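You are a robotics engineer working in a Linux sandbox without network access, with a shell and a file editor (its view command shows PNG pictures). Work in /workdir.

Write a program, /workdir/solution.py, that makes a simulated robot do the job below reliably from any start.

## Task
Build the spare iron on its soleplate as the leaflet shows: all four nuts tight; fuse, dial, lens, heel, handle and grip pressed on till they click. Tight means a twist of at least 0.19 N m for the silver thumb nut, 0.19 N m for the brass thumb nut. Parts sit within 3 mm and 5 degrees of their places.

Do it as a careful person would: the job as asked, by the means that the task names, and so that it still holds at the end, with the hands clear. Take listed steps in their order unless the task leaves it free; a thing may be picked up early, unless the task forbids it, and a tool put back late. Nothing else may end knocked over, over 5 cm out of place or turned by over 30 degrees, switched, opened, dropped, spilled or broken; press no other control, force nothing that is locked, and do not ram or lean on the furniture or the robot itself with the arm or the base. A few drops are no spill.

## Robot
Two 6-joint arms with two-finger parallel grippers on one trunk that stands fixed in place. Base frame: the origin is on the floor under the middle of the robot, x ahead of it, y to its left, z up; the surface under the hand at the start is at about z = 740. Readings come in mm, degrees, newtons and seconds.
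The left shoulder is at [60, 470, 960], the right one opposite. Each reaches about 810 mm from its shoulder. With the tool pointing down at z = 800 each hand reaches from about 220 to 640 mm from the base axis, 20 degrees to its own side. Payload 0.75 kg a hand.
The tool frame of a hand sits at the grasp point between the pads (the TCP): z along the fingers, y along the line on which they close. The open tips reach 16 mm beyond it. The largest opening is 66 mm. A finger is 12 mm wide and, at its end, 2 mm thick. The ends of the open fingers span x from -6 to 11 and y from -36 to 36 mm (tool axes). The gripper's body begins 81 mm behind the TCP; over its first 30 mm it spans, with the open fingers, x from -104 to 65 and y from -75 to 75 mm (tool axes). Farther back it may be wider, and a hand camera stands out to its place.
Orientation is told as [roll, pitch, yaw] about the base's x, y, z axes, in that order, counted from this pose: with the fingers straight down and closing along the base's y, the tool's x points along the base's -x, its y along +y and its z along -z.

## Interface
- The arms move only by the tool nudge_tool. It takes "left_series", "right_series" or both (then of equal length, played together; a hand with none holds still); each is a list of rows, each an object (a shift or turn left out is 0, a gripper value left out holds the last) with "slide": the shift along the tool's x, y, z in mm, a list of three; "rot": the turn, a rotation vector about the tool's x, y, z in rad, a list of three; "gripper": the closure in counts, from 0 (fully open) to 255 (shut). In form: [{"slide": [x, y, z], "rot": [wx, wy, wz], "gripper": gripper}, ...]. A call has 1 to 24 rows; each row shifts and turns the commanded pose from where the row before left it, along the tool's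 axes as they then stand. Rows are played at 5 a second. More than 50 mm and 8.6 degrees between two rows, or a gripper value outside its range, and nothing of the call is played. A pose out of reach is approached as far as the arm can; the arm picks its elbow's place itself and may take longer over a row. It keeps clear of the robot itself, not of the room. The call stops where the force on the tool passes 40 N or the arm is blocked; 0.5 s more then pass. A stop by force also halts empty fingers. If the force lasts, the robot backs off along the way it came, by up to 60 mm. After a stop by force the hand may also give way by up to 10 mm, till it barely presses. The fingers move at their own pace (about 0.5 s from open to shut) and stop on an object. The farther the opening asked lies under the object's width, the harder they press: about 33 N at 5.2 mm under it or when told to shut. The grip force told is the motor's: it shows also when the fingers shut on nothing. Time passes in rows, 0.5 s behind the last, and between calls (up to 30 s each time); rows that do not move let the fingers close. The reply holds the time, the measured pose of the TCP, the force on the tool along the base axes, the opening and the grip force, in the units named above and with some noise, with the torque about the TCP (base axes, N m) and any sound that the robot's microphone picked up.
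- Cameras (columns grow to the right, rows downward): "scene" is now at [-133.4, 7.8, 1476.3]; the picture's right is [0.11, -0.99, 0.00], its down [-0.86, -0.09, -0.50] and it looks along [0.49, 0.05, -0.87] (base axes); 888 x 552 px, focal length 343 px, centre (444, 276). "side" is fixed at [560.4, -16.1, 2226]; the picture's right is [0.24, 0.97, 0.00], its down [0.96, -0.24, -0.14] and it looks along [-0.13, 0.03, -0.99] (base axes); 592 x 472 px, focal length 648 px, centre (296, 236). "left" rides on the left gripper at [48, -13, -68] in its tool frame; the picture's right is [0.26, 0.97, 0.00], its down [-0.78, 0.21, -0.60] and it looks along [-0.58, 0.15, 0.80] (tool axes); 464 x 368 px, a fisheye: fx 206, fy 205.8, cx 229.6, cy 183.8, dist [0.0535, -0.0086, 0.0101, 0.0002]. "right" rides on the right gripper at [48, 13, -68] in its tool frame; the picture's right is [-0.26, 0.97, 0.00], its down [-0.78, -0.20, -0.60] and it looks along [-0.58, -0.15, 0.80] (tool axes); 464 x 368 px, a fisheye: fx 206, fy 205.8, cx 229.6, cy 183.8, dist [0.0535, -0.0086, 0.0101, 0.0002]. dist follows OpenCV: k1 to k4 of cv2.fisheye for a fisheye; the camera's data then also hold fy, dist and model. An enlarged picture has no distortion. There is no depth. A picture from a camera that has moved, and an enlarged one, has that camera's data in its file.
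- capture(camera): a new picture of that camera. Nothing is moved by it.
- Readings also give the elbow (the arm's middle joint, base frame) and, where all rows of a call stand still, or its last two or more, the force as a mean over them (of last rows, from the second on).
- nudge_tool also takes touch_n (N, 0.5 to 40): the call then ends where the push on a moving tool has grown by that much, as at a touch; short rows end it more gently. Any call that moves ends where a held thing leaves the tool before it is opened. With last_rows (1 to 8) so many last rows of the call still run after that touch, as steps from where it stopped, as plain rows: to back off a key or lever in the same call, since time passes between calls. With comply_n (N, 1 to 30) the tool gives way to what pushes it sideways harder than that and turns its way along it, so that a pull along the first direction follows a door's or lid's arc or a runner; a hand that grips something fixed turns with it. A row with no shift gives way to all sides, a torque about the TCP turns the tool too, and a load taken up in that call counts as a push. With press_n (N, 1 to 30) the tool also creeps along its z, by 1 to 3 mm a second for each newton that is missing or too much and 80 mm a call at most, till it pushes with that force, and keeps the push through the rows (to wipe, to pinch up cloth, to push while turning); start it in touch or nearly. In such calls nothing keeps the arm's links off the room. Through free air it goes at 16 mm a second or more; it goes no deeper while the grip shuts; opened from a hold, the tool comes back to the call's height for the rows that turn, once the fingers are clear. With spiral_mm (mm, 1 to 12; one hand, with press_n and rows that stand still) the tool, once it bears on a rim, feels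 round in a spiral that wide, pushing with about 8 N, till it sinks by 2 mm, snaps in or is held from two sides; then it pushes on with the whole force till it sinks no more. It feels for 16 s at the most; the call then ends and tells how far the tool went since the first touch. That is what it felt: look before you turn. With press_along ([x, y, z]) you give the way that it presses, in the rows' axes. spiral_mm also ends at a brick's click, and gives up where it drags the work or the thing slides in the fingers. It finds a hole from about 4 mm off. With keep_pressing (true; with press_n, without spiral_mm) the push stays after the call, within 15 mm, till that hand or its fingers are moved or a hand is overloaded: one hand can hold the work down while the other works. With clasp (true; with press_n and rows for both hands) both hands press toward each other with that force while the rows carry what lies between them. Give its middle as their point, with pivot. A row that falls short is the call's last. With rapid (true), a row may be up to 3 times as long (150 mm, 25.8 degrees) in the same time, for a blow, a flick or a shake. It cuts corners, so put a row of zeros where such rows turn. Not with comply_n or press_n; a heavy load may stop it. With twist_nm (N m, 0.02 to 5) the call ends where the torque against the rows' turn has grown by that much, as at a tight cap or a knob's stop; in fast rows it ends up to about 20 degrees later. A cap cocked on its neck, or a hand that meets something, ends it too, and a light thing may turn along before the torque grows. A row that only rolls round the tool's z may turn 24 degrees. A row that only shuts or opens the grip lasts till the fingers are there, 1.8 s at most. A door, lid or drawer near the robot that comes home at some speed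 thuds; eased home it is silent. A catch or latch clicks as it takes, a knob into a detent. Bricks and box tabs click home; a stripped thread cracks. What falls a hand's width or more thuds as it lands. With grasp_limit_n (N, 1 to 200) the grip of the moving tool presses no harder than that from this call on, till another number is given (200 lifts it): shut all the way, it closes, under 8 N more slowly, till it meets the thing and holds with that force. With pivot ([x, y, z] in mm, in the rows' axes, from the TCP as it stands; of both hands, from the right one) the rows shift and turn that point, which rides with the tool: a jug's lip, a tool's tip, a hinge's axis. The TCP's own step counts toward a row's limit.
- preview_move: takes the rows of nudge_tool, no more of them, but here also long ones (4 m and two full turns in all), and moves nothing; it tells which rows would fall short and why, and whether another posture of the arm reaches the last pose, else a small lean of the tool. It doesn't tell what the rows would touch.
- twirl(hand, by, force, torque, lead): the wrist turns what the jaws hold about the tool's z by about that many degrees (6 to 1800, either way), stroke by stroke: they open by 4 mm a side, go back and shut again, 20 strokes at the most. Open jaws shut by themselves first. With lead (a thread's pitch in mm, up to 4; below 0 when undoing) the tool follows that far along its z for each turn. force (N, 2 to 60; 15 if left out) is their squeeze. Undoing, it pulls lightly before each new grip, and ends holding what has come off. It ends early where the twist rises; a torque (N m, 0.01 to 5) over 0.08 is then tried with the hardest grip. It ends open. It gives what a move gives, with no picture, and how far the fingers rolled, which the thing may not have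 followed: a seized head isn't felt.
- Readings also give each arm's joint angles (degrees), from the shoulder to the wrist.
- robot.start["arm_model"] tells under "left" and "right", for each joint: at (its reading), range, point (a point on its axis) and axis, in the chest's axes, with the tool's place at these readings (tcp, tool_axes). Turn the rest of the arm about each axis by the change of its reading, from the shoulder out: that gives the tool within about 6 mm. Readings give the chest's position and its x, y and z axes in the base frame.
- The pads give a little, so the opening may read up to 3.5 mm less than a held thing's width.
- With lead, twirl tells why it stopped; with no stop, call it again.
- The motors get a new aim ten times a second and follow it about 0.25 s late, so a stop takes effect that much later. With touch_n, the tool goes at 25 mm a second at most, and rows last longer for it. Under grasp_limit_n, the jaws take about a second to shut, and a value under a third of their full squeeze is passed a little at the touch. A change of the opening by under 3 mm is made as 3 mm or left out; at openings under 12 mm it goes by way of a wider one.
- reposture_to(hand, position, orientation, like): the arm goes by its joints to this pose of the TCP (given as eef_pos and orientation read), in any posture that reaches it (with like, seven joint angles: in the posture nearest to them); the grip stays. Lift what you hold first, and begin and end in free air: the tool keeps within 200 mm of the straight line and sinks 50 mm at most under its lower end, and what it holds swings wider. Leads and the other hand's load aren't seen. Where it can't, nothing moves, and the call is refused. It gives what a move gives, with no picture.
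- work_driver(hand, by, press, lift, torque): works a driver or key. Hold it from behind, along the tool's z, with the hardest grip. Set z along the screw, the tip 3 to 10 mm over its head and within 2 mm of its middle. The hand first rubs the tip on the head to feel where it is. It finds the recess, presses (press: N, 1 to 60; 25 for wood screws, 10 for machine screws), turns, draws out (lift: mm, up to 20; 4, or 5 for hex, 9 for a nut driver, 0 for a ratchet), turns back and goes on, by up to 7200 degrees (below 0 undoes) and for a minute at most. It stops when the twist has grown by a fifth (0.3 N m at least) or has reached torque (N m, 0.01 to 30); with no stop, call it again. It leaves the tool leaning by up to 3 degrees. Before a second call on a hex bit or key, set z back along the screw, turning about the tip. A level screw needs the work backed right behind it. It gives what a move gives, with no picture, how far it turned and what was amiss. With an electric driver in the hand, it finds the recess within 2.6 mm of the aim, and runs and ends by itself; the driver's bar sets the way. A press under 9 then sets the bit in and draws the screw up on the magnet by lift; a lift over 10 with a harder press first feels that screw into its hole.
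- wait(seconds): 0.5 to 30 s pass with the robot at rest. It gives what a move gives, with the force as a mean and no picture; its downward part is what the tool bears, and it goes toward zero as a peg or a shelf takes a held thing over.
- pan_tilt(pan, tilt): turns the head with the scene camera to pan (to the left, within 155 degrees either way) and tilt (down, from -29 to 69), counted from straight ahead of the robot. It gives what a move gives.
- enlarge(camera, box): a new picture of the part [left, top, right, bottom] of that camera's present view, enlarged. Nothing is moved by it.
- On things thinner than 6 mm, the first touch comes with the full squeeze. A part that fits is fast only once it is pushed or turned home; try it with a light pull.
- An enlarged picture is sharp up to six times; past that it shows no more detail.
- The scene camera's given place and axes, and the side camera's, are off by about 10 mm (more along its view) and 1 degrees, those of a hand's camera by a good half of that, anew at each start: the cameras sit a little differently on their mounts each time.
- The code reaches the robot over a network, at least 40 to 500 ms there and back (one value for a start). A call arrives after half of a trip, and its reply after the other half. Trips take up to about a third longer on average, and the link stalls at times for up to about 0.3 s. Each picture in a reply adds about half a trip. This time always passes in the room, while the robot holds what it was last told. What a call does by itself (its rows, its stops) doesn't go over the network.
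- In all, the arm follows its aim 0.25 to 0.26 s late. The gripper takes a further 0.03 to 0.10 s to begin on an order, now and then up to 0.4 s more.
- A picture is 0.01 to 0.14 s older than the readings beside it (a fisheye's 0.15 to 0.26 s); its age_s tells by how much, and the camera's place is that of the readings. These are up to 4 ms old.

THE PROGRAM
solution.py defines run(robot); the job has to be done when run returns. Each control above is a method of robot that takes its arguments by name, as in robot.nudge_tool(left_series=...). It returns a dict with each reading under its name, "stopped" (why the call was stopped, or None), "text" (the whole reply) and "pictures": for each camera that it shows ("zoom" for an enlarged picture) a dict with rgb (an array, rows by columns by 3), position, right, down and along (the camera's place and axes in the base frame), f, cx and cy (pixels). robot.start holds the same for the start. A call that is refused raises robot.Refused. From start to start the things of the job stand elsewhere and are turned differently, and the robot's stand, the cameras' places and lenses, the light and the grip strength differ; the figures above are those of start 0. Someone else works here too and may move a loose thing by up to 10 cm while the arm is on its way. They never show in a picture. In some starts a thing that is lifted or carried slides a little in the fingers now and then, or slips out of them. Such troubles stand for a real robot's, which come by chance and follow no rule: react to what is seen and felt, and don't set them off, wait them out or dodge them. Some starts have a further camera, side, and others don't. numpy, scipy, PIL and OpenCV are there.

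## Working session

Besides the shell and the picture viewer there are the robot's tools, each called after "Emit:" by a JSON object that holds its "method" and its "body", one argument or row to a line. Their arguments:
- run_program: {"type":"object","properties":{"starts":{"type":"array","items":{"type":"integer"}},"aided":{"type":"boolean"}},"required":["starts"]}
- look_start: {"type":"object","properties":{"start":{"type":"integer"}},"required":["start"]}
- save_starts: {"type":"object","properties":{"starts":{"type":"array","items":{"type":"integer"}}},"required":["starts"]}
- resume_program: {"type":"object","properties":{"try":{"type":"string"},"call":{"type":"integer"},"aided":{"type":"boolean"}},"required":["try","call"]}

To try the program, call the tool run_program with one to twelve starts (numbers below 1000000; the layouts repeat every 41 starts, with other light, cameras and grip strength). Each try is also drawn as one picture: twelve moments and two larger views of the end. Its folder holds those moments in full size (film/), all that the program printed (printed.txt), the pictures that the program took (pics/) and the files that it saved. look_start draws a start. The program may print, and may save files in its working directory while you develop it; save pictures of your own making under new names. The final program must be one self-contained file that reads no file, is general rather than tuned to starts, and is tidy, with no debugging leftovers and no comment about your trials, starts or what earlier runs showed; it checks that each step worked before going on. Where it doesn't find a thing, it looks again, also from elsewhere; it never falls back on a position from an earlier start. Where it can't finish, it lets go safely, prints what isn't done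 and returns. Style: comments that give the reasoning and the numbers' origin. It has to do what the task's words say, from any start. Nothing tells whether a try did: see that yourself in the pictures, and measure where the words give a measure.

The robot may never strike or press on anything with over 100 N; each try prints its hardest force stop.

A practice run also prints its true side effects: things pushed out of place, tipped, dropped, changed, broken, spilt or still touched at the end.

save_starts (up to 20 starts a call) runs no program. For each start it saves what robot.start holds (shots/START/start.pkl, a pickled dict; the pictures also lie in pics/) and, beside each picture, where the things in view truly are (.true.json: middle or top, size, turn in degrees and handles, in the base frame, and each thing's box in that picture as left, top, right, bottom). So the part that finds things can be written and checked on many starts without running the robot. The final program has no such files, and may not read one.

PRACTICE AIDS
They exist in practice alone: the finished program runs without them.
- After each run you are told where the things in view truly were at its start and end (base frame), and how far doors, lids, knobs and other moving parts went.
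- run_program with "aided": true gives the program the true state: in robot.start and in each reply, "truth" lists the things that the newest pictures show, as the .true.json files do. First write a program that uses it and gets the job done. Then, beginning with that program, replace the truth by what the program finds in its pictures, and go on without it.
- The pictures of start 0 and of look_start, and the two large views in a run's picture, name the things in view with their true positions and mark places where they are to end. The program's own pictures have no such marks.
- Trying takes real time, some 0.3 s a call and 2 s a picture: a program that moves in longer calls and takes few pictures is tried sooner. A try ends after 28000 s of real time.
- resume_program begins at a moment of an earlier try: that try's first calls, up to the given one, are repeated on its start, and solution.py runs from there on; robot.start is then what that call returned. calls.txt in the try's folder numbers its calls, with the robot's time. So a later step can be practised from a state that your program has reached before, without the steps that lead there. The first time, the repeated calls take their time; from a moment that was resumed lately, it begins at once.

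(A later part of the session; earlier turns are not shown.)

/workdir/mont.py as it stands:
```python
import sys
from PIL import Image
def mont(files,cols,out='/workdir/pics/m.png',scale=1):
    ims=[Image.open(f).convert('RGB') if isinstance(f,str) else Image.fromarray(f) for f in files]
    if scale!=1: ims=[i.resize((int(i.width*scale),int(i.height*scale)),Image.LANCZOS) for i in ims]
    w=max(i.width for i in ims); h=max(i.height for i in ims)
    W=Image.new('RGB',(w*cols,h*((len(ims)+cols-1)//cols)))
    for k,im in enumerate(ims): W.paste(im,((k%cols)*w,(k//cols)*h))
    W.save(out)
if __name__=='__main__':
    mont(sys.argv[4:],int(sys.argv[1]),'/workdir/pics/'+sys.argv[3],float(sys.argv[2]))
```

```bash
cd /workdir && cat src/50_room.py src/55_grasps.py
```

```text
# ---------------------------------------------------------------------------------------------------------------------
# Keeping clear of things
# ---------------------------------------------------------------------------------------------------------------------

def near_and_far(shape):
    """A finger's points: close-set near its tip, sparse behind."""
    near, far = shape.cloud(2.0), shape.cloud(7.0)
    return near[near[:, 2] > -10], far[far[:, 2] <= -10]


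FINGER_POINTS = [near_and_far(shape) for shape in FINGERS]
# The rail, the camera, the housing opposite it, the motor and the wrist, from the task's figures and from pictures.
BODY_POINTS = np.vstack([shape.cloud(14.0) for shape in (
    box(-19, 19, -75, 75, -99, -72), box(35, 66, -28, 28, -92, -58), box(-104, -45, -23, 23, -135, -83),
    box(-45, 35, -30, 30, -140, -95), box(-38, 38, -35, 35, -235, -140))])


class Room:
    """A map of how high things stand on the table, in cells of 1 mm."""
    LOW, SIZE = np.array([-720, -330]), np.array([1440, 820])

    def __init__(self, items, ground=None):
        if ground is None:
            self.heights = np.full(self.SIZE, -1, np.float32)  # no place to put things, beyond the table's edges
            (left, right), (front, back) = self.cells(np.reshape(TABLE, (2, 2)).T)
            self.heights[left:right, front:back] = 0
        else:
            self.heights = ground.heights.copy()
        for shape, T in items:
            points = apply(T, shape.cloud(1.5 if shape.radius < 150 else 4.0))
            cells = np.array(self.cells(points))
            low, high = cells.min(1), cells.max(1) + 1
            layer = np.full(high - low + 8, -1, np.float32)
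            np.maximum.at(layer, tuple(cells - low[:, None] + 4), points[:, 2])
            layer = cv2.morphologyEx(layer, cv2.MORPH_CLOSE, np.ones((3, 3) if shape.radius < 150 else (7, 7), np.uint8))
            area = self.heights[low[0]:high[0], low[1]:high[1]]
            np.maximum(area, layer[4:-4, 4:-4], out=area)
        self.grown, self.shrunk = {}, {}

    def cells(self, points):
        return tuple(np.clip(np.rint(points[..., k] - self.LOW[k]).astype(np.intp), 0, self.SIZE[k] - 1) for k in (0, 1))

    def top(self, points, margin):
        """The greatest height within so many mm of each point."""
        if margin not in self.grown:
            form = cv2.MORPH_ELLIPSE if margin < 7 else cv2.MORPH_RECT
            self.grown[margin] = cv2.dilate(self.heights, cv2.getStructuringElement(form, (2 * margin + 1,) * 2))
        return self.grown[margin][self.cells(points)]

    def bottom(self, points, margin):
        """The least height within so many mm of each point."""
        if margin not in self.shrunk:
            self.shrunk[margin] = cv2.erode(self.heights, np.ones((2 * margin + 1,) * 2, np.uint8))
        return self.shrunk[margin][self.cells(points)]

    def gap(self, poses, points, margin):
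        """For each pose, how far the lowest of the points stays above whatever is within the margin of it."""
        W = np.swapaxes(poses[..., :3, :3].astype(np.float32) @ points.T.astype(np.float32), -1, -2) + poses[..., None, :3, 3]
        return (W[..., 2] - self.top(W, margin)).min(-1)

    def hand_gap(self, poses, width, margin=2):
        """The same for the hand. Parts behind the fingertips are less well known and get more room."""
        gaps = [self.gap(poses, BODY_POINTS, max(margin, 8)) - 5]
        for (near, far), way in zip(FINGER_POINTS, (1, -1)):
            out = np.array([0, way * width / 2, 0])
            gaps += [self.gap(poses, near + out, margin), self.gap(poses, far + out, max(margin, 3)) - 2]
        return np.min(gaps, 0)


def raised(arm, q, level):
    """The joint angles with the fingertips lifted to a level by the shoulder, an arc that is always within reach."""
    q = q.copy()
    for _ in range(3):
        rise = max(level - apply(arm.tool(q), TIP)[2], 0) / max(wrist_radius(q), 250)
        q[[1, 4]] += -rise, rise * math.cos(q[3])
        q = np.clip(q, *JOINT_RANGE.T)
    return q


def travel(arm, goal, room, load=None, opening=None, speed=230):
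    """Goes by the joints to the goal's angles, as low as is safe. load holds a carried thing's points (tool's axes)."""
    best = (-np.inf,)
    for level in (0, 80, 110, 140, 180, 230, 290):
        waypoints = [arm.q, raised(arm, arm.q, level), raised(arm, goal, level), goal]
        poses = arm.tool(arm.timed(waypoints, 60))
        gaps = room.hand_gap(poses, OPEN if load is None else arm.width, 8)
        if load is not None:
            gaps = np.minimum(gaps, room.gap(poses, load, 8))
        # Near its ends the way may come as close to things as the ends themselves do.
        tips = poses[:, :3, 3]
        wanted = np.minimum.reduce([gaps[end] + 0.4 * np.linalg.norm(tips - tips[end], axis=1) for end in (0, -1)]).clip(max=25)
        spare = (gaps - wanted).min()
        if spare > best[0] + 1:
            best = spare, waypoints
        if spare > -1:
            break
    stopped = arm.follow(arm.timed(best[1], speed), opening)
    if stopped:
        raise Trouble(f"the arm was stopped on its way ({stopped})")
    if arm.adrift or abs(arm.q - goal).max() > rad(1.8):
        arm.regain_command()
        arm.follow(arm.timed([arm.q, goal], 60))


def stances(arm, point, distance, leans=(0, 15, 30, 42), above=rad(12)):
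    """Tool poses from which the camera sees a point at a distance, just past the fingertips, and their joint angles."""
    sight = apply(arm.mount @ rot_x(above), (0, 0, distance))
    poses = np.array([pointing((0, 0, 0), rad(heading), rad(lean), rad(roll)) for lean in leans
                      for heading in range(0, 360, 15) for roll in ((0, 90, 180, 270) if lean else (0,))])
    poses[:, :3, 3] = point - poses[:, :3, :3] @ sight
    q = arm.joints(poses)
    within = joint_room(q) > 0
    return poses[within], q[within]


# ---------------------------------------------------------------------------------------------------------------------
# How parts are held, and by which arm. The jig lies at the limit of the arms' reach, so the hands have to lean, and
# a part that no single hold takes from where it lies to where it belongs is set down and taken anew on the way.
# ---------------------------------------------------------------------------------------------------------------------

HOVER = 45.0  # how far above a part the hand looks at it
PLAY = 8.0  # the fingers pass a part at least this much wider than it


class Grasp:
    """A tool pose in a part's axes, the part's width there, a cost, and how much higher it may be taken if need be."""

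    def __init__(self, T, width, cost, slack):
        self.T, self.width, self.cost, self.slack = T, width, cost, slack


def pinches(at, width, floor, heading=0, cost=0.0, slack=3.0, depth=4.0, leans=(0, 10, 20, 27, 34, 41, 48)):
    """Grasps about a point that lean either way along a heading (degrees) and close across it. The fingertips go past
    the point by depth, or till their lower corner (5 mm from their middle) is at the floor."""
    grasps = []
    for lean in sorted({way * rad(lean) for lean in leans for way in (1, -1)}):
        past = min(depth, (at[2] - floor - 5 * abs(math.sin(lean))) / math.cos(lean))
        grasps += [Grasp(pointing(at, rad(heading), lean, roll) @ shift(0, 0, past), width, cost, slack) for roll in (0, math.pi)]
    return grasps


def plate_pinches(floor, slack):
    """A plate's sides are parallel behind its middle (x = -10), and taper ahead of it."""
    return [grasp for x, width, cost in ((-12, 55.8, 0), (-28, 56.5, 0.3), (-45, 56.4, 1.2), (3, 54, 0.8))
            for grasp in pinches((x, 0, 3), width, floor, cost=cost, slack=slack, depth=7)]


def wall_pinches():
    """The skirt is too wide for the hand, and is taken by its wall: at either side, or at the rear."""
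    sides = [grasp for x, y, slope, cost in ((-20, 48.3, -3.5, 0), (-50, 49.1, 0.5, 0.3), (10, 44.3, -12, 0.3), (-75, 48, 4, 1))
             for way in (1, -1) for grasp in pinches((x, way * y, 17), 5.2, 9, way * slope, cost, depth=8)]
    return sides + pinches((-98.2, 0, 17), 5.2, 9, 90, 1.5, depth=8)


class Kind:
    """A kind of part. Its twins are the turns that leave it looking the same; its rests are the ways it can lie."""

    def __init__(self, name, grasps, turns=1, either_end=False, rests=()):
        self.name, self.shape, self.grasps, self.round = name, SHAPES[name], grasps, turns > 2
        ends = [np.eye(4)] + [turn((0, math.pi, 0), self.shape.middle)] * either_end
        self.twins = np.array([rot_z(2 * math.pi * k / turns) @ end for k in range(turns) for end in ends])
        self.rests = [shift(0, 0, -apply(R, self.shape.points)[:, 2].min()) @ R for R in (np.eye(4), *rests)]


def on_side(axis, degrees=90):
    return turn(rad(degrees) * np.eye(3)[axis])


# A fallen heel leans on its lug, 57 degrees from upright, or lies on its back; it can't stand.
HEEL_GRASPS = (pinches((-1, 0, 5), 36, 1.2, leans=(0, 8, 16, 24, 32, 40, 48))
               + pinches((-23.3, 0, 38), 6.6, 25, 90, 1.5, depth=8)
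               + pinches((-23.3, 0, 26), 49.7, 0, 0, 2.5, depth=5, leans=range(0, 110, 12)))
KINDS = {kind.name: kind for kind in (
    # The thin plates lie on rails, which lets the fingertips reach below them.
    Kind("element", plate_pinches(-2.5, 3.4)),
    Kind("insulator", plate_pinches(-2.5, 3.4)),
    Kind("pressure plate", plate_pinches(1.0, 3.0)),
    Kind("silver nut", pinches((0, 0, 5.5), 24.7, 1.5), 24, True, [on_side(1)]),
    Kind("terminal block", pinches((0, 0, 7), 48, 2, cost=0.2) + pinches((0, 0, 9), 18, 6, 90, 0.4, 2.0),
         rests=[on_side(1), on_side(1, -90), on_side(0), on_side(0, -90)]),
    # The thermostat's lowest 5.6 mm go into its pocket.
    Kind("thermostat", pinches((0, 0, 11.5), 31.8, 7, slack=2.0) + pinches((0, 0, 11.5), 25.6, 7, 90, slack=2.0), 2,
         rests=[on_side(1), on_side(0)]),
    Kind("spacer", pinches((0, 0, 8.5), 16, 3, depth=2.5), 24, True, [on_side(1)]),
    Kind("fuse", pinches((0, 0, 7), 23.7, 2, depth=2) + pinches((0, 0, 7), 13.7, 2, 90, depth=2), 2,
         rests=[on_side(1), on_side(0), on_side(1, 180)]),
    Kind("skirt", wall_pinches()),
    Kind("hood", [grasp for x, width, cost in ((-22, 51.3, 0), (-45, 52, 0.6), (-5, 50.2, 0.4))
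                  for grasp in pinches((x, 0, 22), width, 15, cost=cost, depth=6)]),
    Kind("brass nut", pinches((0, 0, 5.5), 24.7, 1.5), 24, True, [on_side(1)]),
    Kind("heel", HEEL_GRASPS, rests=[on_side(1, 56.9), on_side(1, -90)]),
    Kind("lens", pinches((0, 0, 5.5), 14, 1.2, slack=2.0, depth=1.5), 24, rests=[on_side(1), on_side(1, 180)]),
    Kind("dial", [grasp for heading in range(0, 180, 15) for grasp in pinches((0, 0, 6), 39.4, 1.5, heading)]),
    Kind("handle", [grasp for x, width, cost in ((-12, 31.3, 0), (-27, 31, 0.3)) for grasp in pinches(
        (x, 0, 46.4), width, 38, cost=cost, depth=7)]),
    Kind("grip", [grasp for x, width, cost in ((-23, 31, 0), (-45, 33.5, 0.8), (0, 32.3, 0.8)) for grasp in pinches(
        (x, 0, 4), width, -1.0, cost=cost, slack=2.0, depth=6)]))}
del KINDS["heel"].rests[0]


def strain(arm, poses, above):
    """A cost for holding the tool at poses, and a height above them: for leaning, and for joints near their limits."""
    room = np.minimum(joint_room(arm.joints(poses)), joint_room(arm.joints(shift(0, 0, above) @ poses)))
    lean = np.arccos(np.clip(-poses[..., 2, 2], -1, 1))
    cost = 0.6 * (lean / rad(45)) ** 2 + 1.5 * np.maximum(1 - room / rad(15), 0) ** 2
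    return np.where((room > rad(1.5)) & (lean < rad(62)), cost, np.inf)


def needed_rise(room, poses, width):
    """How much higher than the poses the hand has to stay, with its fingers opened round a part of that width."""
    return np.maximum(0.5 - room.hand_gap(poses, min(width + PLAY, OPEN)), 0)


class Station:
    """A pose at which a part is taken or left, with the cost of doing so for each arm, grasp and twin."""

    def __init__(self, kind, T, arms, above, drop=None):
        self.kind, self.T, self.drop, self.checked = kind, T, drop, False
        self.poses = (T @ kind.twins)[None] @ np.array([grasp.T for grasp in kind.grasps])[:, None]
        self.costs, self.rises = np.full((len(arms), *self.poses.shape[:2]), np.inf), np.zeros(self.poses.shape[:2])
        upright = -self.poses[..., 2, 2] > 0.45
        for costs, arm in zip(self.costs, arms):
            costs[upright] = strain(arm, self.poses[upright], above)

    def check(self, room):
        """Rules out what collides. A part may be taken higher by its grasp's slack, and let go of higher by drop."""
        self.checked = True
        for index, grasp in enumerate(self.kind.grasps):
            tried = np.isfinite(self.costs[:, index]).any(0)
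            if tried.any():
                rises = self.rises[index, tried] = needed_rise(room, self.poses[index, tried], grasp.width)
                allowed = grasp.slack if self.drop is None else self.drop
                self.costs[:, index, tried] += np.where(rises <= allowed, 0.15 * rises, np.inf)
        return self


# Places to set a part down, in zones: before the jig, where both arms reach, and on either board.
ZONES = ([[(x + dx, y) for y in (-160, -185, -130) for dx in (0, -25, 25)] for x in (0, -75, 75)]
         + [[(way * x, y) for x in xs for y in (-110, -60, -10, -140, 40)] for way in (1, -1) for xs in ((230, 270), (340, 390, 520))])


def resting_places(kind, room):
    """Poses on free, flat ground: for each rest, heading and zone the first that is."""
    for rest in kind.rests:
        spread = kind.round and abs(rest[2, 2]) > 0.99
        for heading in np.radians([0] if spread else range(0, 360 // (2 if len(kind.twins) == 2 and rest[2, 2] > 0.99 else 1), 20)):
            lying = rot_z(heading) @ rest
            footprint = apply(lying, kind.shape.cloud(6.0)) - apply(lying, kind.shape.middle)
            for zone in ZONES:
                for x, y in zone:
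                    points = footprint + (x, y, 0)
                    level = room.top(points, 12).max()
                    if level < 9 and room.bottom(points, 12).min() > level - 0.5:
                        yield shift(*((x, y) - apply(lying, kind.shape.middle)[:2]), level) @ lying
                        break


class Route:
    """The first leg of a part's way: the arm, its grasp, the tool's pose to take it, and the part's next pose."""

    def __init__(self, cost, arm, grasp, start, target):
        twin = start.costs[arm, grasp].argmin()
        self.cost, self.arm, self.grasp, self.target = cost, arm, start.kind.grasps[grasp], target
        self.twin = start.kind.twins[twin]


def plan(kind, T, home, arms, room, above, drop):
    """The cheapest way from pose T to home, over up to three stops. None if there is none."""
    start, goal = Station(kind, T, arms, HOVER).check(room), Station(kind, home, arms, above, drop).check(room)
    holding = np.array([grasp.cost for grasp in kind.grasps])
    first, last = start.costs.min(2) + holding, goal.costs.min(2)
    stop_cost = 3.0  # every regrasp takes time and can fail

    def best(onward):
        return np.unravel_index((first + onward).argmin(), first.shape)

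    if not np.isfinite(first).any() or not np.isfinite(last).any():
        return None
    if (first + last).min() < first.min() + last.min() + stop_cost:
        return Route((first + last).min(), *best(last), start, None)
    stops = [Station(kind, S, arms, HOVER) for S in resting_places(kind, room)]
    costs = np.array([stop.costs.min(2) for stop in stops]).reshape(-1, *first.shape)
    while True:
        # onward[arm, grasp] is the cost of the rest of the way while holding the part so; via is the next stop.
        onward, via, takes = last, np.full(first.shape, -1), None
        for _ in range(3 if stops else 0):
            taking = (costs + holding + onward).reshape(len(stops), -1)
            takes, through = taking.argmin(1), costs + taking.min(1)[:, None, None] + stop_cost
            via, onward = np.where(through.min(0) < onward, through.argmin(0), via), np.minimum(onward, through.min(0))
        if not np.isfinite((first + onward).min()):
            return None
        hold, way = best(onward), []
        while via[hold] >= 0 and len(way) < 4:
            way.append(via[hold])
            hold = np.unravel_index(takes[way[-1]], first.shape)
        # Collisions take long to check, so only stops that would be used are checked.
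        unchecked = [k for k in way if not stops[k].checked]
        if not unchecked:
            return Route((first + onward).min(), *best(onward), start, stops[way[0]].T if way else None)
        for k in unchecked:
            costs[k] = stops[k].check(room).costs.min(2)
```

```bash
cd /workdir && cat src/70_task.py; cat dev/note.py dev/stub.py dev/ckpt.py dev/common.py dev/e9.py dev/e10.py build.py
```

```text
# ---------------------------------------------------------------------------------------------------------------------
# The job
# ---------------------------------------------------------------------------------------------------------------------

class Step:
    """A step of the leaflet. The part's origin goes to (x, 0, z), and meets its guide (the studs, unless a part is
    named) on the way down at the height entry. Then it rests, or is screwed down, or clicks."""

    def __init__(self, name, x, z, entry, finish="rest", guide=None):
        self.name, self.home, self.entry, self.finish, self.guide = name, shift(x, 0, z), entry - z, finish, guide
        self.part = None


def leaflet():
    return [Step("element", 0, SOLE_TOP, STUD_TOP),
            Step("insulator", 0, 29.8, STUD_TOP),
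            Step("pressure plate", 0, 33.8, STUD_TOP),
            *(Step("silver nut", x, 41.8, STUD_TOP, "screw") for x in STUDS),
            Step("terminal block", -82, SOLE_TOP, 35.2),
            Step("thermostat", -10, 41.8, 47.4, guide="pressure plate"),
            *(Step("spacer", x, 52.8, STUD_TOP) for x in STUDS),
            Step("fuse", -82, 39.8, 45.5, "click", "terminal block"),
            Step("skirt", 0, 19.8, SOLE_TOP),
            Step("hood", 0, 44.8, 59.2),
            *(Step("brass nut", x, 73.8, STUD_TOP, "screw") for x in STUDS),
            Step("heel", -85.1, 73.8, 82.8, "click", "hood"),
            Step("lens", 62.3, 73.8, 80.3, "click", "hood"),
            Step("dial", -10, 74.8, 82.8, "click", "thermostat"),
            Step("handle", 0, 73.8, 84.8, "click"),
            Step("grip", 0, 124.0, 129.2, "click", "handle")]


# Where to feel for a hole that was missed: on two rings, within the 1.3 mm that the narrowest chamfer catches.
SEARCH = [r * np.array([math.cos(a), math.sin(a)]) for r, n in ((1.4, 5), (2.8, 9)) for a in np.arange(n) * 2 * math.pi / n]


class Job:
    def __init__(self, robot):
        self.robot, self.steps = robot, leaflet()
        self.arms = [Arm(robot, side) for side in ("left", "right")]
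        self.scene = self.active = self.held = None
        self.in_hand = None  # the held part's pose in the tool's axes

    # Getting ready ------------------------------------------------------------------------------------------------

    def prepare(self):
        for arm in self.arms:
            arm.start_up()
        self.scene = Scene(Head(self.robot))
        for arm in self.arms:
            arm.base, arm.bench = self.scene.head.base, self.scene.bench
            self.calibrate(arm)

    def use(self, arm):
        """One arm works at a time; the other waits out of the way."""
        if self.active not in (None, arm):
            self.go(self.active.parked)
        self.active = arm

    def go(self, goal, opening=None):
        """Takes the working arm, with what it holds, to a pose or to joint angles."""
        arm = self.active
        load = None if self.held is None else apply(self.in_hand, self.held.shape.cloud(5.0))
        travel(arm, goal if goal.ndim == 1 else arm.joints(goal), self.scene.room(self.held), load, opening)

    def view_from(self, point, distance, direction, clear=15):
        """Brings the camera to look at a point from a distance, as nearly along a direction as it can."""
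        arm = self.active
        poses, q = stances(arm, np.asarray(point, float), distance)
        merit = unit(point - (poses @ arm.mount)[:, :3, 3]) @ unit(direction) - 0.02 * abs(q - arm.q).max(1)
        merit -= 0.1 * (joint_room(q) < rad(8))
        room = self.scene.room()
        for k in np.argsort(-merit):
            if room.hand_gap(poses[k], OPEN, 8) > clear:
                self.go(q[k], OPEN)
                return True
        return False

    def outward(self, point, swing=0, dip=45):
        """The direction to a point from the working arm's shoulder, swung aside and dipping by so many degrees."""
        way = point - apply(self.active.base, self.active.shoulder[:3, 3])
        return (rot_z(math.atan2(way[1], way[0]) + rad(swing)) @ rot_y(rad(dip)))[:3, 0]

    def calibrate(self, arm):
        """Finds the camera's mount, then looks at the jig from several sides to learn where the hand truly is."""
        self.use(arm)
        if not arm.find_mount():
            raise Trouble(f"the {arm.side} camera does not show its fingers")
        point, good = np.array([-25.0 * arm.way, 0, 40]), 0
        for distance, swing, dip in ((280, 0, 45), (200, 50, 40), (200, -50, 40), (170, 20, 70), (200, 0, 35), (170, -30, 65)):
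            if good < 4 and self.view_from(point, distance, self.outward(point, swing, dip), 15 if good else 45):
                good += arm.sight_bench([arm.look()], self.scene.screens())
        if good < 2:
            raise Trouble(f"the {arm.side} camera does not find the jig")

    # Looking ------------------------------------------------------------------------------------------------------

    def views_of(self, points, margin=10):
        """An enlarged and a wide view from where the hand stands, with the arm's calibration brought up to date."""
        arm = self.active
        arm.relax()
        views = [arm.zoom(points, margin), arm.look()]
        if self.held is not None:
            self.held.T = arm.tool() @ self.in_hand
        arm.sight_bench(views, self.scene.screens(), tries=2)
        return views

    def examine(self, part):
        """Fits a loose part to what the hand's camera shows. False if it is not where it was thought to be."""
        views = self.views_of(part.points(), 20)
        found = locate(views, part.shape, part.T, part.doubt, [self.active.blinds(), *self.scene.screens(part)], 4, 0.5)
        note("examine", part, found, views)
        if found.support < 0.33:
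            return False
        part.T = found.T
        return True

    def check_hold(self, views, slid=2.0):
        """Finds how the held part sits between the fingers. It can slide and swing only along their faces."""
        arm, part = self.active, self.held
        tool = arm.tool(views[0].q)
        part.T = tool @ self.in_hand
        arm_to_middle = lever(apply(part.T, part.shape.middle) - apply(tool, TIP))
        covariance = arm_to_middle @ doubt((slid, 0.6, slid), (2.5, 3 * slid, 2.5), tool) @ arm_to_middle.T
        found = locate(views, part.shape, part.T, covariance, [arm.blinds()], 4, 0.45)
        note("hold", part, found, views)
        if found.support > 0.28:
            part.T, self.in_hand = found.T, inv(tool) @ found.T
        return found.support > 0.28

    def find_home(self, step, views):
        """Where the step's part belongs, by what the views show of the thing that guides it."""
        guides = [other for other in self.steps if other.name == step.guide]
        shape, T, nominal = (guides[0].part.shape, guides[0].part.T, guides[0].home) if guides else (SOLE, np.eye(4), np.eye(4))
        screens = [self.active.blinds(), *self.scene.screens(guides[0].part if guides else None)]
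        found = fit(views, shape, T, doubt((0.8, 0.8, 0.4), (0.15, 0.15, 0.7 if guides else 0.3)), screens + [(SOLE, np.eye(4))] * len(guides), (6, 4, 3))
        note("guide", step, found, views, shape)
        return (found.T if found.support > 0.3 else T) @ inv(nominal) @ step.home

    # Taking and leaving -------------------------------------------------------------------------------------------

    def pick(self, part, route):
        """Takes a part by the route's grasp. False if a closer look calls for a new plan."""
        self.use(self.arms[route.arm])
        arm, grasp, planned = self.active, route.grasp, part.T
        self.go(shift(0, 0, HOVER) @ part.T @ route.twin @ grasp.T, OPEN)
        if not self.examine(part):
            raise Missing(f"the {part.name} is not where it was")
        if np.linalg.norm(part.points() - apply(planned, part.shape.points), axis=1).max() > 8:
            return False
        T, room = part.T @ route.twin @ grasp.T, self.scene.room(part)
        T = shift(0, 0, min(needed_rise(room, T, grasp.width), grasp.slack)) @ T
        openings = np.minimum(grasp.width + np.array([22, 14, PLAY]), OPEN)
        opening = next((width for width in openings if room.hand_gap(T, width) > 0), openings[-1])
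        above = max(apply(part.T, part.shape.points)[:, 2].max() - apply(T, TIP)[2], 0).clip(max=25) + 8
        arm.line(shift(0, 0, above) @ T, 80, opening=opening)
        arm.settle(shift(0, 0, above - 3) @ T, within=1.2)
        short = arm.lower(T, stride=4)
        note("grasp", part, short, arm.offset(T))
        if short > grasp.slack + 2:
            arm.rise(HOVER)
            raise Missing(f"something is in the way of the fingers at the {part.name}")
        arm.grip(0)
        note("width", part, arm.width, grasp.width)
        if not -5 < arm.width - grasp.width < 3:
            arm.grip(opening)
            arm.rise(HOVER)
            raise Missing(f"the fingers did not shut on the {part.name}")
        self.held, self.in_hand = part, inv(arm.tool()) @ part.T
        self.in_hand = shift(0, -apply(self.in_hand @ route.twin @ grasp.T, TIP)[1], 0) @ self.in_hand
        self.grasp = grasp
        if arm.rise(30) or not self.holding():
            raise Missing(f"the {part.name} slipped out of the fingers")
        return True

    def holding(self):
        return self.active.width > self.grasp.width - 5

    def tool_for(self, T, above, drop):
        """The best tool pose that puts the held part at T, or at one of its twins."""
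        arm = self.active
        poses = T @ self.held.kind.twins @ inv(self.in_hand)
        rises = needed_rise(self.scene.room(self.held), poses, self.grasp.width)
        costs = strain(arm, poses, above) + 0.3 * rises + 0.15 * abs(arm.joints(poses) - arm.q).max(1)
        best = np.where(rises <= drop + 2, costs, np.inf).argmin()
        if rises[best] > drop + 2 or not np.isfinite(costs[best]):
            raise Trouble(f"the {self.held.name} has shifted in the fingers")
        return self.held.kind.twins[best], rises[best]

    def release(self):
        """Opens the fingers no wider than there is room for, and lifts the hand clear."""
        arm, room = self.active, self.scene.room(self.held)
        self.held.T = arm.tool() @ self.in_hand
        openings = np.minimum(self.grasp.width + np.array([18, 12, PLAY]), OPEN)
        arm.grip(next((width for width in openings if room.hand_gap(arm.tool(), width) > -1), openings[-1]))
        self.held = None
        arm.rise(HOVER)

    def set_down(self, T):
        arm, part = self.active, self.held
        twin, _ = self.tool_for(T, HOVER, 3)
        self.go(shift(0, 0, 20) @ T @ twin @ inv(self.in_hand))
        self.check_hold(self.views_of(apply(arm.tool() @ self.in_hand, part.shape.points)))
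        twin, rise = self.tool_for(T, 20, 3)
        goal = T @ twin @ inv(self.in_hand)
        arm.line(shift(0, 0, 10) @ goal, 60)
        arm.lower(goal, end=max(rise - 1, -0.5))
        self.release()
        part.T, part.doubt = T @ twin, doubt((2, 2, 0.4), (1, 1, 5))

    # Putting on ---------------------------------------------------------------------------------------------------

    def put_on(self, step):
        """Brings the held part over its place, and lowers it onto its guides. Returns how far it is above home."""
        arm, part = self.active, self.held
        drop = 0 if step.finish == "click" else 4
        twin, _ = self.tool_for(step.home, step.entry + 12, drop)
        clear = -self.scene.room(part).gap(step.home, part.shape.cloud(5.0), 4)
        self.go(shift(0, 0, max(clear, step.entry) + 14) @ step.home @ twin @ inv(self.in_hand))
        for attempt in range(3):
            if clear > step.entry + 15:
                self.check_hold(self.views_of(apply(arm.tool() @ self.in_hand, part.shape.points)))
                arm.line(shift(0, 0, step.entry + 10) @ step.home @ twin @ inv(self.in_hand), 60)
                clear = 0
            held_at = apply(arm.tool() @ self.in_hand, part.shape.points)
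            views = self.views_of(np.vstack([held_at, held_at - 14 * UP]))
            if not self.holding():
                raise Missing(f"the {part.name} slipped out of the fingers")
            self.check_hold(views)
            home = self.find_home(step, views)
            twin, rise = self.tool_for(home, step.entry + 5, drop)
            goal, point = home @ twin @ inv(self.in_hand), apply(self.in_hand, (0, 0, 0))
            arm.line(shift(0, 0, step.entry + 7) @ goal, 60)
            arm.settle(shift(0, 0, step.entry + 4) @ goal, point)
            entered = max(step.entry - 4, rise + 1)
            height = arm.lower(goal, point, entered - 0.8, 2.5, 7, SEARCH)
            note("entry", part, height, step.entry, arm.offset(goal, point))
            if height < entered + 1:
                height = arm.lower(goal, point, rise - 0.5, 6 if step.entry > 20 else 3, 7, SEARCH[:5] * (step.finish == "rest"))
                note("seat", part, height, rise, arm.offset(goal, point))
                return goal, point, height
            arm.line(shift(0, 0, step.entry + 12) @ goal, 60)
        raise Trouble(f"the {part.name} does not go on")

    # Screwing -----------------------------------------------------------------------------------------------------

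    def strokes(self, nut, hold, room):
        """The tool's poses round a nut in clockwise steps of 5 degrees, and how many steps it can go on from each."""
        poses = nut @ np.array([rot_z(-rad(angle)) for angle in range(0, 360, 5)]) @ hold
        q = self.active.joints(poses)
        good = joint_room(q) > rad(4)
        good[good] = room.hand_gap(poses[good], 24.7 + PLAY) > -1.5
        good &= np.roll(good, -1) & (abs(np.roll(q, -1, 0) - q).max(1) < rad(13))
        return poses, np.array([np.argmin(np.append(np.roll(good, -k)[:36], False)) for k in range(72)])

    def swing(self, poses, **options):
        arm = self.active
        return arm.follow(arm.timed(arm.joints(np.array(poses)), 150), **options)
NOTE={'n':0,'job':None,'f':open('notes.txt','w') if 'start' in os.getcwd() else None}
def overlay(view,items,screens):
    k=200/np.percentile(view.rgb.max(2),97); img=np.clip(view.rgb*max(k,1),0,255).astype(np.uint8)
    for sh,T in items:
        E=Edges(view,sh,T,screens,500)
        for q in np.round(E.p).astype(int): img[q[1],q[0]]=(255,0,255)
    return img
def note(tag,who,*a):
    job=NOTE['job']; arm=job.active
    head='#%d t%.0f %s %s %s'%(job.robot.n,arm.reply['clock'] if arm else 0,arm.side[0] if arm else '-',tag,getattr(who,'name',who))
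    if a and isinstance(a[0],Fit):
        f,views=a[0],a[1]; shape=a[2] if len(a)>2 else who.shape; NOTE['n']+=1
        txt='[%d] sup %.2f n%d step %s %s'%(NOTE['n'],f.support,f.count,f.step[:3].round(1),np.degrees(f.step[3:]).round(1))
        img=overlay(views[0],[(shape,f.T)],[arm.blinds()] if arm else [])
        cv2.putText(img,'%d %s'%(NOTE['n'],tag),(4,14),0,.5,(255,0,0),1)
        os.makedirs('fits',exist_ok=True); cv2.imwrite('fits/%03d.jpg'%NOTE['n'],img[...,::-1],[1,92])
    else: txt=' '.join(('%.1f'%x if isinstance(x,(float,np.floating)) else str(np.round(x,1)) if isinstance(x,np.ndarray) else str(x)) for x in a)
    NOTE['f'].write(head+' '+txt+'\n'); NOTE['f'].flush()
class Missing(Trouble): pass
class Part:
    def __init__(self, kind, T):
        self.kind, self.name, self.shape, self.T, self.doubt = kind, kind.name, kind.shape, T, doubt((2.5,2.5,.6),(1.5,1.5,4))
    def points(self): return apply(self.T, self.shape.points)
START0={'element':(-360.7,-78,16,0),'insulator':(-360.9,9.6,16,0),'grip':(-345.3,-155,16,0),'heel':(419.2,89.4,56.2,0),'hood':(267.7,-56,8,0),'skirt':(268.2,79.8,8,0)}
class Scene:
    def __init__(self, head):
        self.head=head; head.find_bench(); self.bench=BENCH
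        self.ground=Room([(s,np.eye(4)) for s in (JIG,SOLE,*BOARDS,*RACKS,box(-215,225,168,330,0,270),box(-700,700,313,480,0,150))])
        self.parts=[Part(KINDS[n],T) for n,T in pickle.load(open('/workdir/dev/start0_parts.pkl','rb'))]
    def room(self,without=None): return Room([(p.shape,p.T) for p in self.parts if p is not without],self.ground)
    def screens(self,without=None): return [(p.shape,p.T) for p in self.parts if p is not without]+[(r,np.eye(4)) for r in RACKS]
import io
def _named():
    d={'SOLE':SOLE,'JIG':JIG,'BENCH':BENCH}
    for n,k in KINDS.items():
        d['K'+n]=k; d['S'+n]=k.shape
        for i,g in enumerate(k.grasps): d['G%s%d'%(n,i)]=g
    return d
def ckpt(job,tag):
    names={id(v):k for k,v in _named().items()}; names[id(job.robot)]='robot'
    class P(pickle.Pickler):
        def persistent_id(s,o):
            if id(o) in names: return names[id(o)]
            if isinstance(o,type) and o.__name__ in globals() and globals()[o.__name__] is o and o.__module__==Job.__module__: return 'C'+o.__name__
            if isinstance(o,Room): return ('room',o.heights.astype(np.float16).tobytes())
            if isinstance(o,np.ndarray) and o.ndim==3 and o.size>300000: return ('img',)
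            return None
    import zlib
    for a in job.arms: a.reply={k:v for k,v in a.reply.items() if k not in('pictures','truth')}
    b=io.BytesIO(); P(b,2).dump((job,job.robot.n,NOTE['n'])); open('ck_%d.pkl'%job.robot.n,'wb').write(zlib.compress(b.getvalue(),1))
    note('CKPT',tag)
def restore(robot,path):
    import zlib
    names=_named(); names['robot']=robot
    class U(pickle.Unpickler):
        def persistent_load(s,k):
            if isinstance(k,tuple):
                if k[0]=='img': return None
                r=Room([]); r.heights=np.frombuffer(k[1],np.float16).astype(np.float32).reshape(Room.SIZE); return r
            return names[k] if k in names else globals()[k[1:]]
    job,robot.n,NOTE['n']=U(io.BytesIO(zlib.decompress(open(path,'rb').read()))).load(); NOTE['job']=job
    return job
import os,pickle,time
np.set_printoptions(suppress=True,precision=2,linewidth=200)
START=int(os.getcwd().split('start')[-1]) if 'start' in os.getcwd() else -1
LOG=[]
def keep(tag,v,**k):
    ok,buf=cv2.imencode('.png',v.rgb)
    LOG.append(dict(tag=tag,png=buf,T=v.T.copy(),f=v.f,centre=v.centre,dist=v.dist,gains=v.gains,q=getattr(v,'q',None),**k))
def save():
    pickle.dump(LOG,open('log.pkl','wb'))
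class Spy:
    def __init__(s,robot):
        s.r=robot; s.start=robot.start; s.Refused=robot.Refused; s.f=open('spy.txt','w'); s.n=0; s.truth={}; s.note(robot.start)
    def note(s,r):
        t=r.get('truth')
        if t:
            for x in (t if isinstance(t,list) else t.get('things',[])): s.truth[(x['name'],tuple(x['centre']))]=x
    def __getattr__(s,name):
        def call(**k):
            r=getattr(s.r,name)(**k); s.n+=1; s.note(r)
            s.f.write('#%d %s %s\n'%(s.n,name,{a:(len(b) if a.endswith('series') else b) for a,b in k.items()}))
            if name not in('capture','enlarge'): s.f.write('   '+' | '.join(l for l in r['text'].splitlines() if not l.startswith(('chest','head pan')) and not any(w in l for w in('_elbow','_orientation','_eef_pos')))[:900]+'\n')
            s.f.flush(); return r
        return call
def run(robot):
    robot=Spy(robot); job=NOTE['job']=Job(robot)
    job.prepare(); ckpt(job,'ready')
    for step in job.steps[:4]:
        part=min((p for p in job.scene.parts if p.name==step.name and not any(s.part is p for s in job.steps)),key=lambda p:abs(p.T[0,3]))
        for k in range(5):
            route=plan(part.kind,part.T,step.home,job.arms,job.scene.room(part),step.entry+12,0 if step.finish=='click' else 4)
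            note('route',part,route.cost,route.arm,part.kind.grasps.index(route.grasp),None if route.target is None else route.target[:3,3])
            if not job.pick(part,route): continue
            if route.target is not None: job.set_down(route.target); continue
            goal,point,h=job.put_on(step); break
        if step.finish=='screw': ckpt(job,'nut on'); break
        job.release(); step.part=part; part.T=step.home; part.doubt=doubt((1.5,1.5,1.5),(1.5,1.5,2)); job.examine(part); ckpt(job,step.name)
    arm=job.active
    for k in range(3):
        nut=shift(*step.home[:2,3],(arm.tool()@job.in_hand)[2,3]); hold=inv(nut)@arm.tool()
        poses,n=job.strokes(nut,hold,job.scene.room(part)); note('arc',part,n[0],n.max(),nut[2,3])
        if n[0]>0: job.swing(poses[:n[0]+1],push=4)
        note('turned',part,(arm.tool()@job.in_hand)[:3,3],arm.torque*10,arm.width)
        arm.grip(35); job.held=None; part.T=nut; job.examine(part); note('nut z',part,part.T[:3,3])
        best=n.argmax(); back=(n[0]-best)%72
        job.swing([poses[(n[0]-j)%72] for j in range(back+1)]); arm.settle(poses[best]); arm.grip(0); job.held=part; job.in_hand=inv(arm.tool())@part.T
    ckpt(job,'strokes')
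def run(robot):
    robot=Spy(robot); job=restore(robot,'/workdir/runs/015_start0/ck_178.pkl'); step=job.steps[3]; arm=job.active
    part=min((p for p in job.scene.parts if p.name==step.name),key=lambda p:abs(p.T[0,3]))
    route=plan(part.kind,part.T,step.home,job.arms,job.scene.room(part),step.entry+12,4)
    def look(tag):
        note(tag,part,arm.width,apply(arm.tool(),TIP)); job.check_hold([arm.zoom(apply(arm.tool()@job.in_hand,part.shape.points))])
    rise=arm.rise; arm.rise=lambda h:None
    job.pick(part,route); arm.rise=rise
    look('shut'); arm.read(robot.wait(seconds=3)); look('waited')
    for h in (6,6,18):
        arm.rise(h); look('up')
    for k in range(3): arm.read(robot.wait(seconds=3)); look('waited')
    arm.regain_command(); look('regain')
    arm.rise(40); look('up'); arm.read(robot.wait(seconds=3)); look('waited')
import sys,glob,os
# build.py [upto] [tail files]: concatenates src/* (+ dev tails) into solution.py
upto=sys.argv[1] if len(sys.argv)>1 else '99'
s=''.join(open(f).read() for f in sorted(glob.glob('/workdir/src/*.py')) if os.path.basename(f)[:2]<=upto)
for f in sys.argv[2:]: s+='\n\n'+open(f).read()
compile(s,'solution.py','exec'); open('/workdir/solution.py','w').write(s); print(len(s.splitlines()),'lines')
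```

View /workdir/start0/pics/000_scene.png

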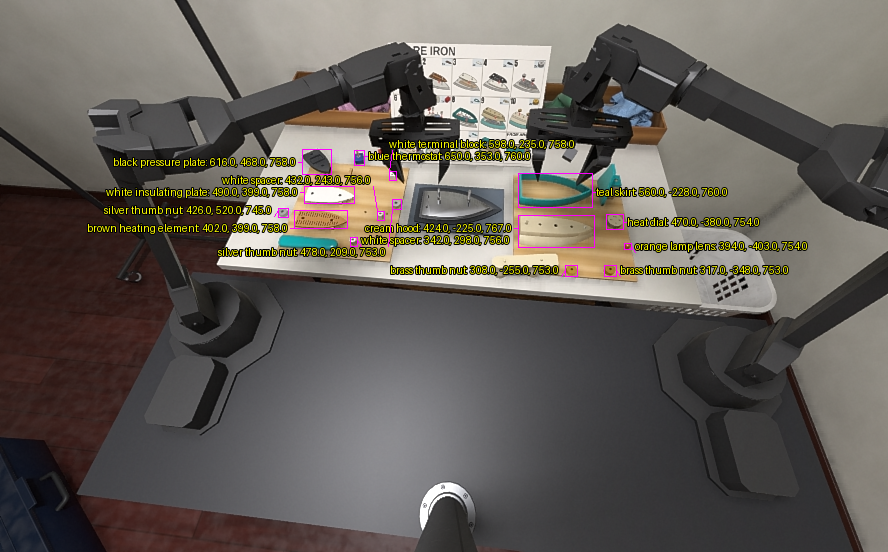

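```bash
cd /workdir && cat runs/015_start0/notes.txt; cat runs/016_start0/notes.txt; cat dev/dv.py; ls runs | head -80
```

```text
#25 t45 r CKPT ready 
#25 t45 r route element 0.8 0 17 None
#30 t54 l examine element [1] sup 0.60 n590 step [0.4 0.2 0.8] [-0.6 -0.4 -0.6]
#37 t60 l grasp element 0.5 [-0.3  1.1  0.5]
#38 t62 l width element 55.0 55.8
#43 t67 l hold element [2] sup 0.80 n596 step [-1.6 -0.3  0.7] [-0.3  0.  -0.2]
#43 t67 l guide element [3] sup 0.56 n59 step [-0. -0. -0.] [-0.  0. -0.]
#50 t73 l entry element 50.0 58.4 [-1.2 -0.7 50. ]
#59 t80 l seat element 4.0 3.7 [-0.3  0.6  4. ]
#64 t83 l examine element [4] sup 0.61 n582 step [0.  0.1 0.4] [-0.3 -0.5  0.3]
#64 t83 l CKPT element 
#64 t83 l route insulator 0.3 0 17 None
#68 t87 l examine insulator [5] sup 0.88 n590 step [0.4 0.7 0.1] [-0.3  0.   0.3]
#75 t93 l grasp insulator -0.1 [-0.6 -1.  -0.1]
#76 t95 l width insulator 55.0 55.8
#81 t100 l hold insulator [6] sup 0.80 n595 step [-1.4  0.   0.5] [-0.8  0.1  0.2]
#81 t100 l guide insulator [7] sup 0.69 n47 step [-0.1 -0.6 -0. ] [-0.  0.  0.]
#88 t106 l entry insulator 47.7 54.4 [-0.4  0.7 47.7]
#106 t120 l seat insulator 3.1 0.0 [0.4 0.9 3.1]
#111 t123 l examine insulator [8] sup 0.78 n590 step [1.  0.2 0.4] [ 0.  -0.9  0. ]
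#111 t123 l CKPT insulator 
#111 t123 l route pressure plate 3.5 0 8 [ -73.7 -160.5    0. ]
#117 t138 l examine pressure plate [9] sup 0.73 n599 step [ 0.8 -0.1 -0.3] [-0.1  0.2  0.2]
#126 t146 l grasp pressure plate -0.3 [ 0.1  0.4 -0.3]
#127 t147 l width pressure plate 55.4 55.8
#134 t162 l hold pressure plate [10] sup 0.76 n600 step [-0.1 -0.  -0.3] [-0.1 -0.9 -0.2]
#141 t168 l route pressure plate 0.3 0 17 None
#146 t176 l examine pressure plate [11] sup 0.72 n600 step [ 2.3  0.6 -0.1] [ 0.1 -0.2 -0.2]
#152 t182 l grasp pressure plate -0.0 [-0.1 -0.1 -0. ]
#153 t183 l width pressure plate 55.8 55.8
#160 t197 l hold pressure plate [12] sup 0.71 n599 step [ 0.2 -0.4 -1.2] [ 0.3  1.8 -0.5]
#160 t197 l guide pressure plate [13] sup 0.81 n71 step [0.2 0.7 0. ] [ 0. -0.  0.]
#166 t202 l entry pressure plate 45.7 50.4 [-1.5 -1.7 45.7]
#173 t207 l seat pressure plate 0.3 0.0 [-0.5  0.5  0.3]
#178 t211 l examine pressure plate [14] sup 0.62 n600 step [0.4 1.  0.3] [ 0.2 -0.3 -0.1]
#178 t211 l CKPT pressure plate 
#178 t211 l route silver nut 0.1 0 10 None
#182 t214 l examine silver nut [15] sup 0.66 n404 step [ 0.2  0.3 -0.7] [ 0.3  0.2 -0.2]
#188 t220 l grasp silver nut -0.1 [-0.2  0.4 -0.1]
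#189 t221 l width silver nut 23.8 24.7
#194 t226 l hold silver nut [16] sup 0.63 n392 step [-0.7 -0.1 -9. ] [ 0.9 -0.   0.1]
#194 t226 l guide silver nut [17] sup 0.81 n362 step [ 0.2  0.1 -0.1] [-0. -0. -0.]
#216 t244 l entry silver nut 80.2 42.4 [ 1.  -1.  80.2]
#182 t215 l examine silver nut [15] sup 0.64 n404 step [ 0.2  0.3 -0.6] [ 0.2  0.4 -0.5]
#187 t220 l grasp silver nut 0.0 [-0.6  0.4  0. ]
#188 t221 l width silver nut 23.8 24.7
#188 t221 l shut silver nut 23.8 [-170.    -2.     9.3]
#189 t221 l hold silver nut [16] sup 0.63 n293 step [-0.6  0.3 -0.2] [ 0.4  0.2 -0.2]
#190 t224 l waited silver nut 23.8 [-170.2   -2.2    9.3]
#191 t224 l hold silver nut [17] sup 0.62 n293 step [-0.1  0.  -0.1] [ 0.2  0.3 -0.1]
#192 t225 l up silver nut 23.8 [-170.    -2.4   14. ]
#193 t225 l hold silver nut [18] sup 0.65 n294 step [ 0. -0. -0.] [-0.3 -0.2 -0. ]
#194 t226 l up silver nut 23.8 [-170.1   -2.4   19.7]
#195 t226 l hold silver nut [19] sup 0.64 n294 step [ 0.  -0.   0.1] [-0.4 -0.2  0.1]
#197 t229 l up silver nut 0.0 [-170.5   -3.6   39. ]
#198 t229 l hold silver nut [20] sup 0.10 n172 step [ 1.7 -1.5 -0.9] [ 1.1  2.  -0.1]
#199 t233 l waited silver nut 0.0 [-170.5   -3.3   39.5]
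#200 t233 l hold silver nut [21] sup 0.12 n174 step [ 2.2 -1.5 -0.3] [-0.1  0.2 -0.2]
#201 t237 l waited silver nut 0.0 [-170.3   -2.8   40.1]
#202 t237 l hold silver nut [22] sup 0.13 n174 step [ 2.2 -1.6 -0.3] [-1.2 -0.4 -0.2]
#203 t240 l waited silver nut 0.0 [-170.3   -2.7   40.4]
#204 t240 l hold silver nut [23] sup 0.14 n169 step [ 2.2 -1.4 -0.2] [ 0.1  0.8 -0.2]
#205 t241 l regain silver nut 0.0 [-170.4   -2.9   40.6]
#206 t241 l hold silver nut [24] sup 0.12 n174 step [ 2.2 -1.5 -0.4] [-0.5 -0.1 -0.2]
#207 t243 l up silver nut 0.0 [-169.9   -4.    79.9]
#208 t243 l hold silver nut [25] sup 0.44 n40 step [-4.3  5.5  1.7] [ 6.3  4.7 -0.2]
#209 t247 l waited silver nut 0.0 [-169.4   -3.    81.7]
#210 t247 l hold silver nut [26] sup 0.50 n20 step [ 0.4  0.1 -0.3] [-0.1  0.7 -0.5]
# dev helpers: loads src/*.py up to a given prefix
import glob,os,pickle,json,sys,time
def _load(upto='99'):
    for f in sorted(glob.glob('/workdir/src/*.py')):
        if os.path.basename(f)[:2]<=upto: exec(compile(open(f).read(),f,'exec'),globals())
_load(os.environ.get('UPTO','99'))
from PIL import Image
np.set_printoptions(suppress=True,precision=2,linewidth=200)
sys.path.insert(0,'/workdir')
from mont import mont
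def loadpic(path):
    d=json.load(open(path[:-4]+'.json')); d['rgb']=np.array(Image.open(path).convert('RGB')); return d
def draw(view,items,screens=(),scale=1,img=None,count=1500,color=(255,0,255)):
    if img is None: img=cv2.resize(view.rgb,None,fx=scale,fy=scale,interpolation=cv2.INTER_CUBIC)
    for k,(sh,T) in enumerate(items):
        E=Edges(view,sh,T,list(screens)+[it for j,it in enumerate(items) if j!=k],count)
        if not len(E): continue
        p=(E.p+0.5)*scale-0.5
        for q in np.round(p).astype(int):
            if 0<=q[0]<img.shape[1] and 0<=q[1]<img.shape[0]: img[q[1],q[0]]=color
    return img
def rectify(views,x0,x1,y0,y1,z,res=4,T=np.eye(4),grid=10):
    # top view in frame T: columns +x, rows -y
    xs=x0+(np.arange(int((x1-x0)*res))+.5)/res; ys=y1-(np.arange(int((y1-y0)*res))+.5)/res
    X,Y=np.meshgrid(xs,ys); P=apply(T,np.dstack([X,Y,np.full_like(X,z)]))
    out=np.zeros((*X.shape,3),np.uint8)
    for v in views:
        p=v.project(P).astype(np.float32); ok=v.inside(p,0)
        out[ok]=cv2.remap(v.rgb,p,None,cv2.INTER_CUBIC)[ok]
    if grid:
        for x in np.arange(np.ceil(x0/grid)*grid,x1,grid):
            c=int((x-x0)*res); out[::4,c]=(255,0,0); cv2.putText(out,'%d'%x,(c+1,10),0,0.33,(0,0,255),1)
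        for y in np.arange(np.ceil(y0/grid)*grid+1e-6,y1,grid):
            c=int((y1-y)*res); out[c,::4]=(255,0,0); cv2.putText(out,'%d'%round(y),(1,c-1),0,0.33,(0,0,255),1)
    return out
def tpose(t): return shift(t['centre'])@rot_z(rad(t['yaw']))
def run005():
    P='/workdir/runs/005_start0/pics/%03d_zoom.png'
    C=pickle.load(open('/workdir/dev/cam005.pkl','rb'))
    g1,g2=[white_balance(loadpic('/workdir/runs/005_start0/pics/000_%s.png'%c)['rgb']) for c in ('side','scene')]
    side=[View(loadpic(P%i),g1) for i in range(82,102,2)]; scene=[View(loadpic(P%i),g2) for i in range(83,102,2)]
    for v in side: v.T=C['side']
    for v in scene: v.T=C['scene']
    return side,scene
J0=shift(480,39,740)@rot_z(rad(-90))
def triang(v1,p1,v2,p2):
    A=np.zeros((3,3)); b=np.zeros(3)
    for v,p in ((v1,p1),(v2,p2)):
        d=v.rays(np.array(p,float)); M=np.eye(3)-np.outer(d,d); A+=M; b+=M@v.T[:3,3]
    return np.linalg.solve(A,b)
def camtool(side):
    s=1 if side=='left' else -1
    u,_,vt=np.linalg.svd(np.array([[.256*s,.9667,0],[-.7758,.2054*s,-.5966],[-.5767,.1528*s,.8025]]).T); return pose(u@vt,(47.5,-12.6*s,-68.5))
def loadlog(run):
    L=pickle.load(open('/workdir/runs/%s/log.pkl'%run,'rb')); out=[]
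    for e in L:
        if 'png' in e:
            rgb=cv2.imdecode(e['png'],cv2.IMREAD_UNCHANGED); T=e['T']
            pic=dict(rgb=rgb,right=T[:3,0],down=T[:3,1],along=T[:3,2],position=T[:3,3],f=e['f'][0],fy=e['f'][1],cx=e['centre'][0]+.5,cy=e['centre'][1]+.5)
            if e['dist'] is not None: pic.update(dist=e['dist'],model='fisheye')
            v=View(pic,e['gains']); v.q=e['q']; e['v']=v
        out.append(e)
    return out
def bright(rgb):
    k=200/np.percentile(rgb.max(2),97); return np.clip(rgb*max(k,1),0,255).astype(np.uint8)
003_start1
004_start0
005_start0
006_start0
006_start1
006_start2
006_start3
006_start4
006_start5
007_start0
008_start0
009_start0
009_start12
010_start0
011_start0
011_start10
011_start11
011_start20
011_start24
011_start30
011_start33
011_start37
011_start39
011_start7
011_start8
011_start9
012_start0
012_start1
012_start2
013_start0
013_start1
013_start2
014_start0
014_start1
014_start2
014_start3
015_start0
016_start0
```

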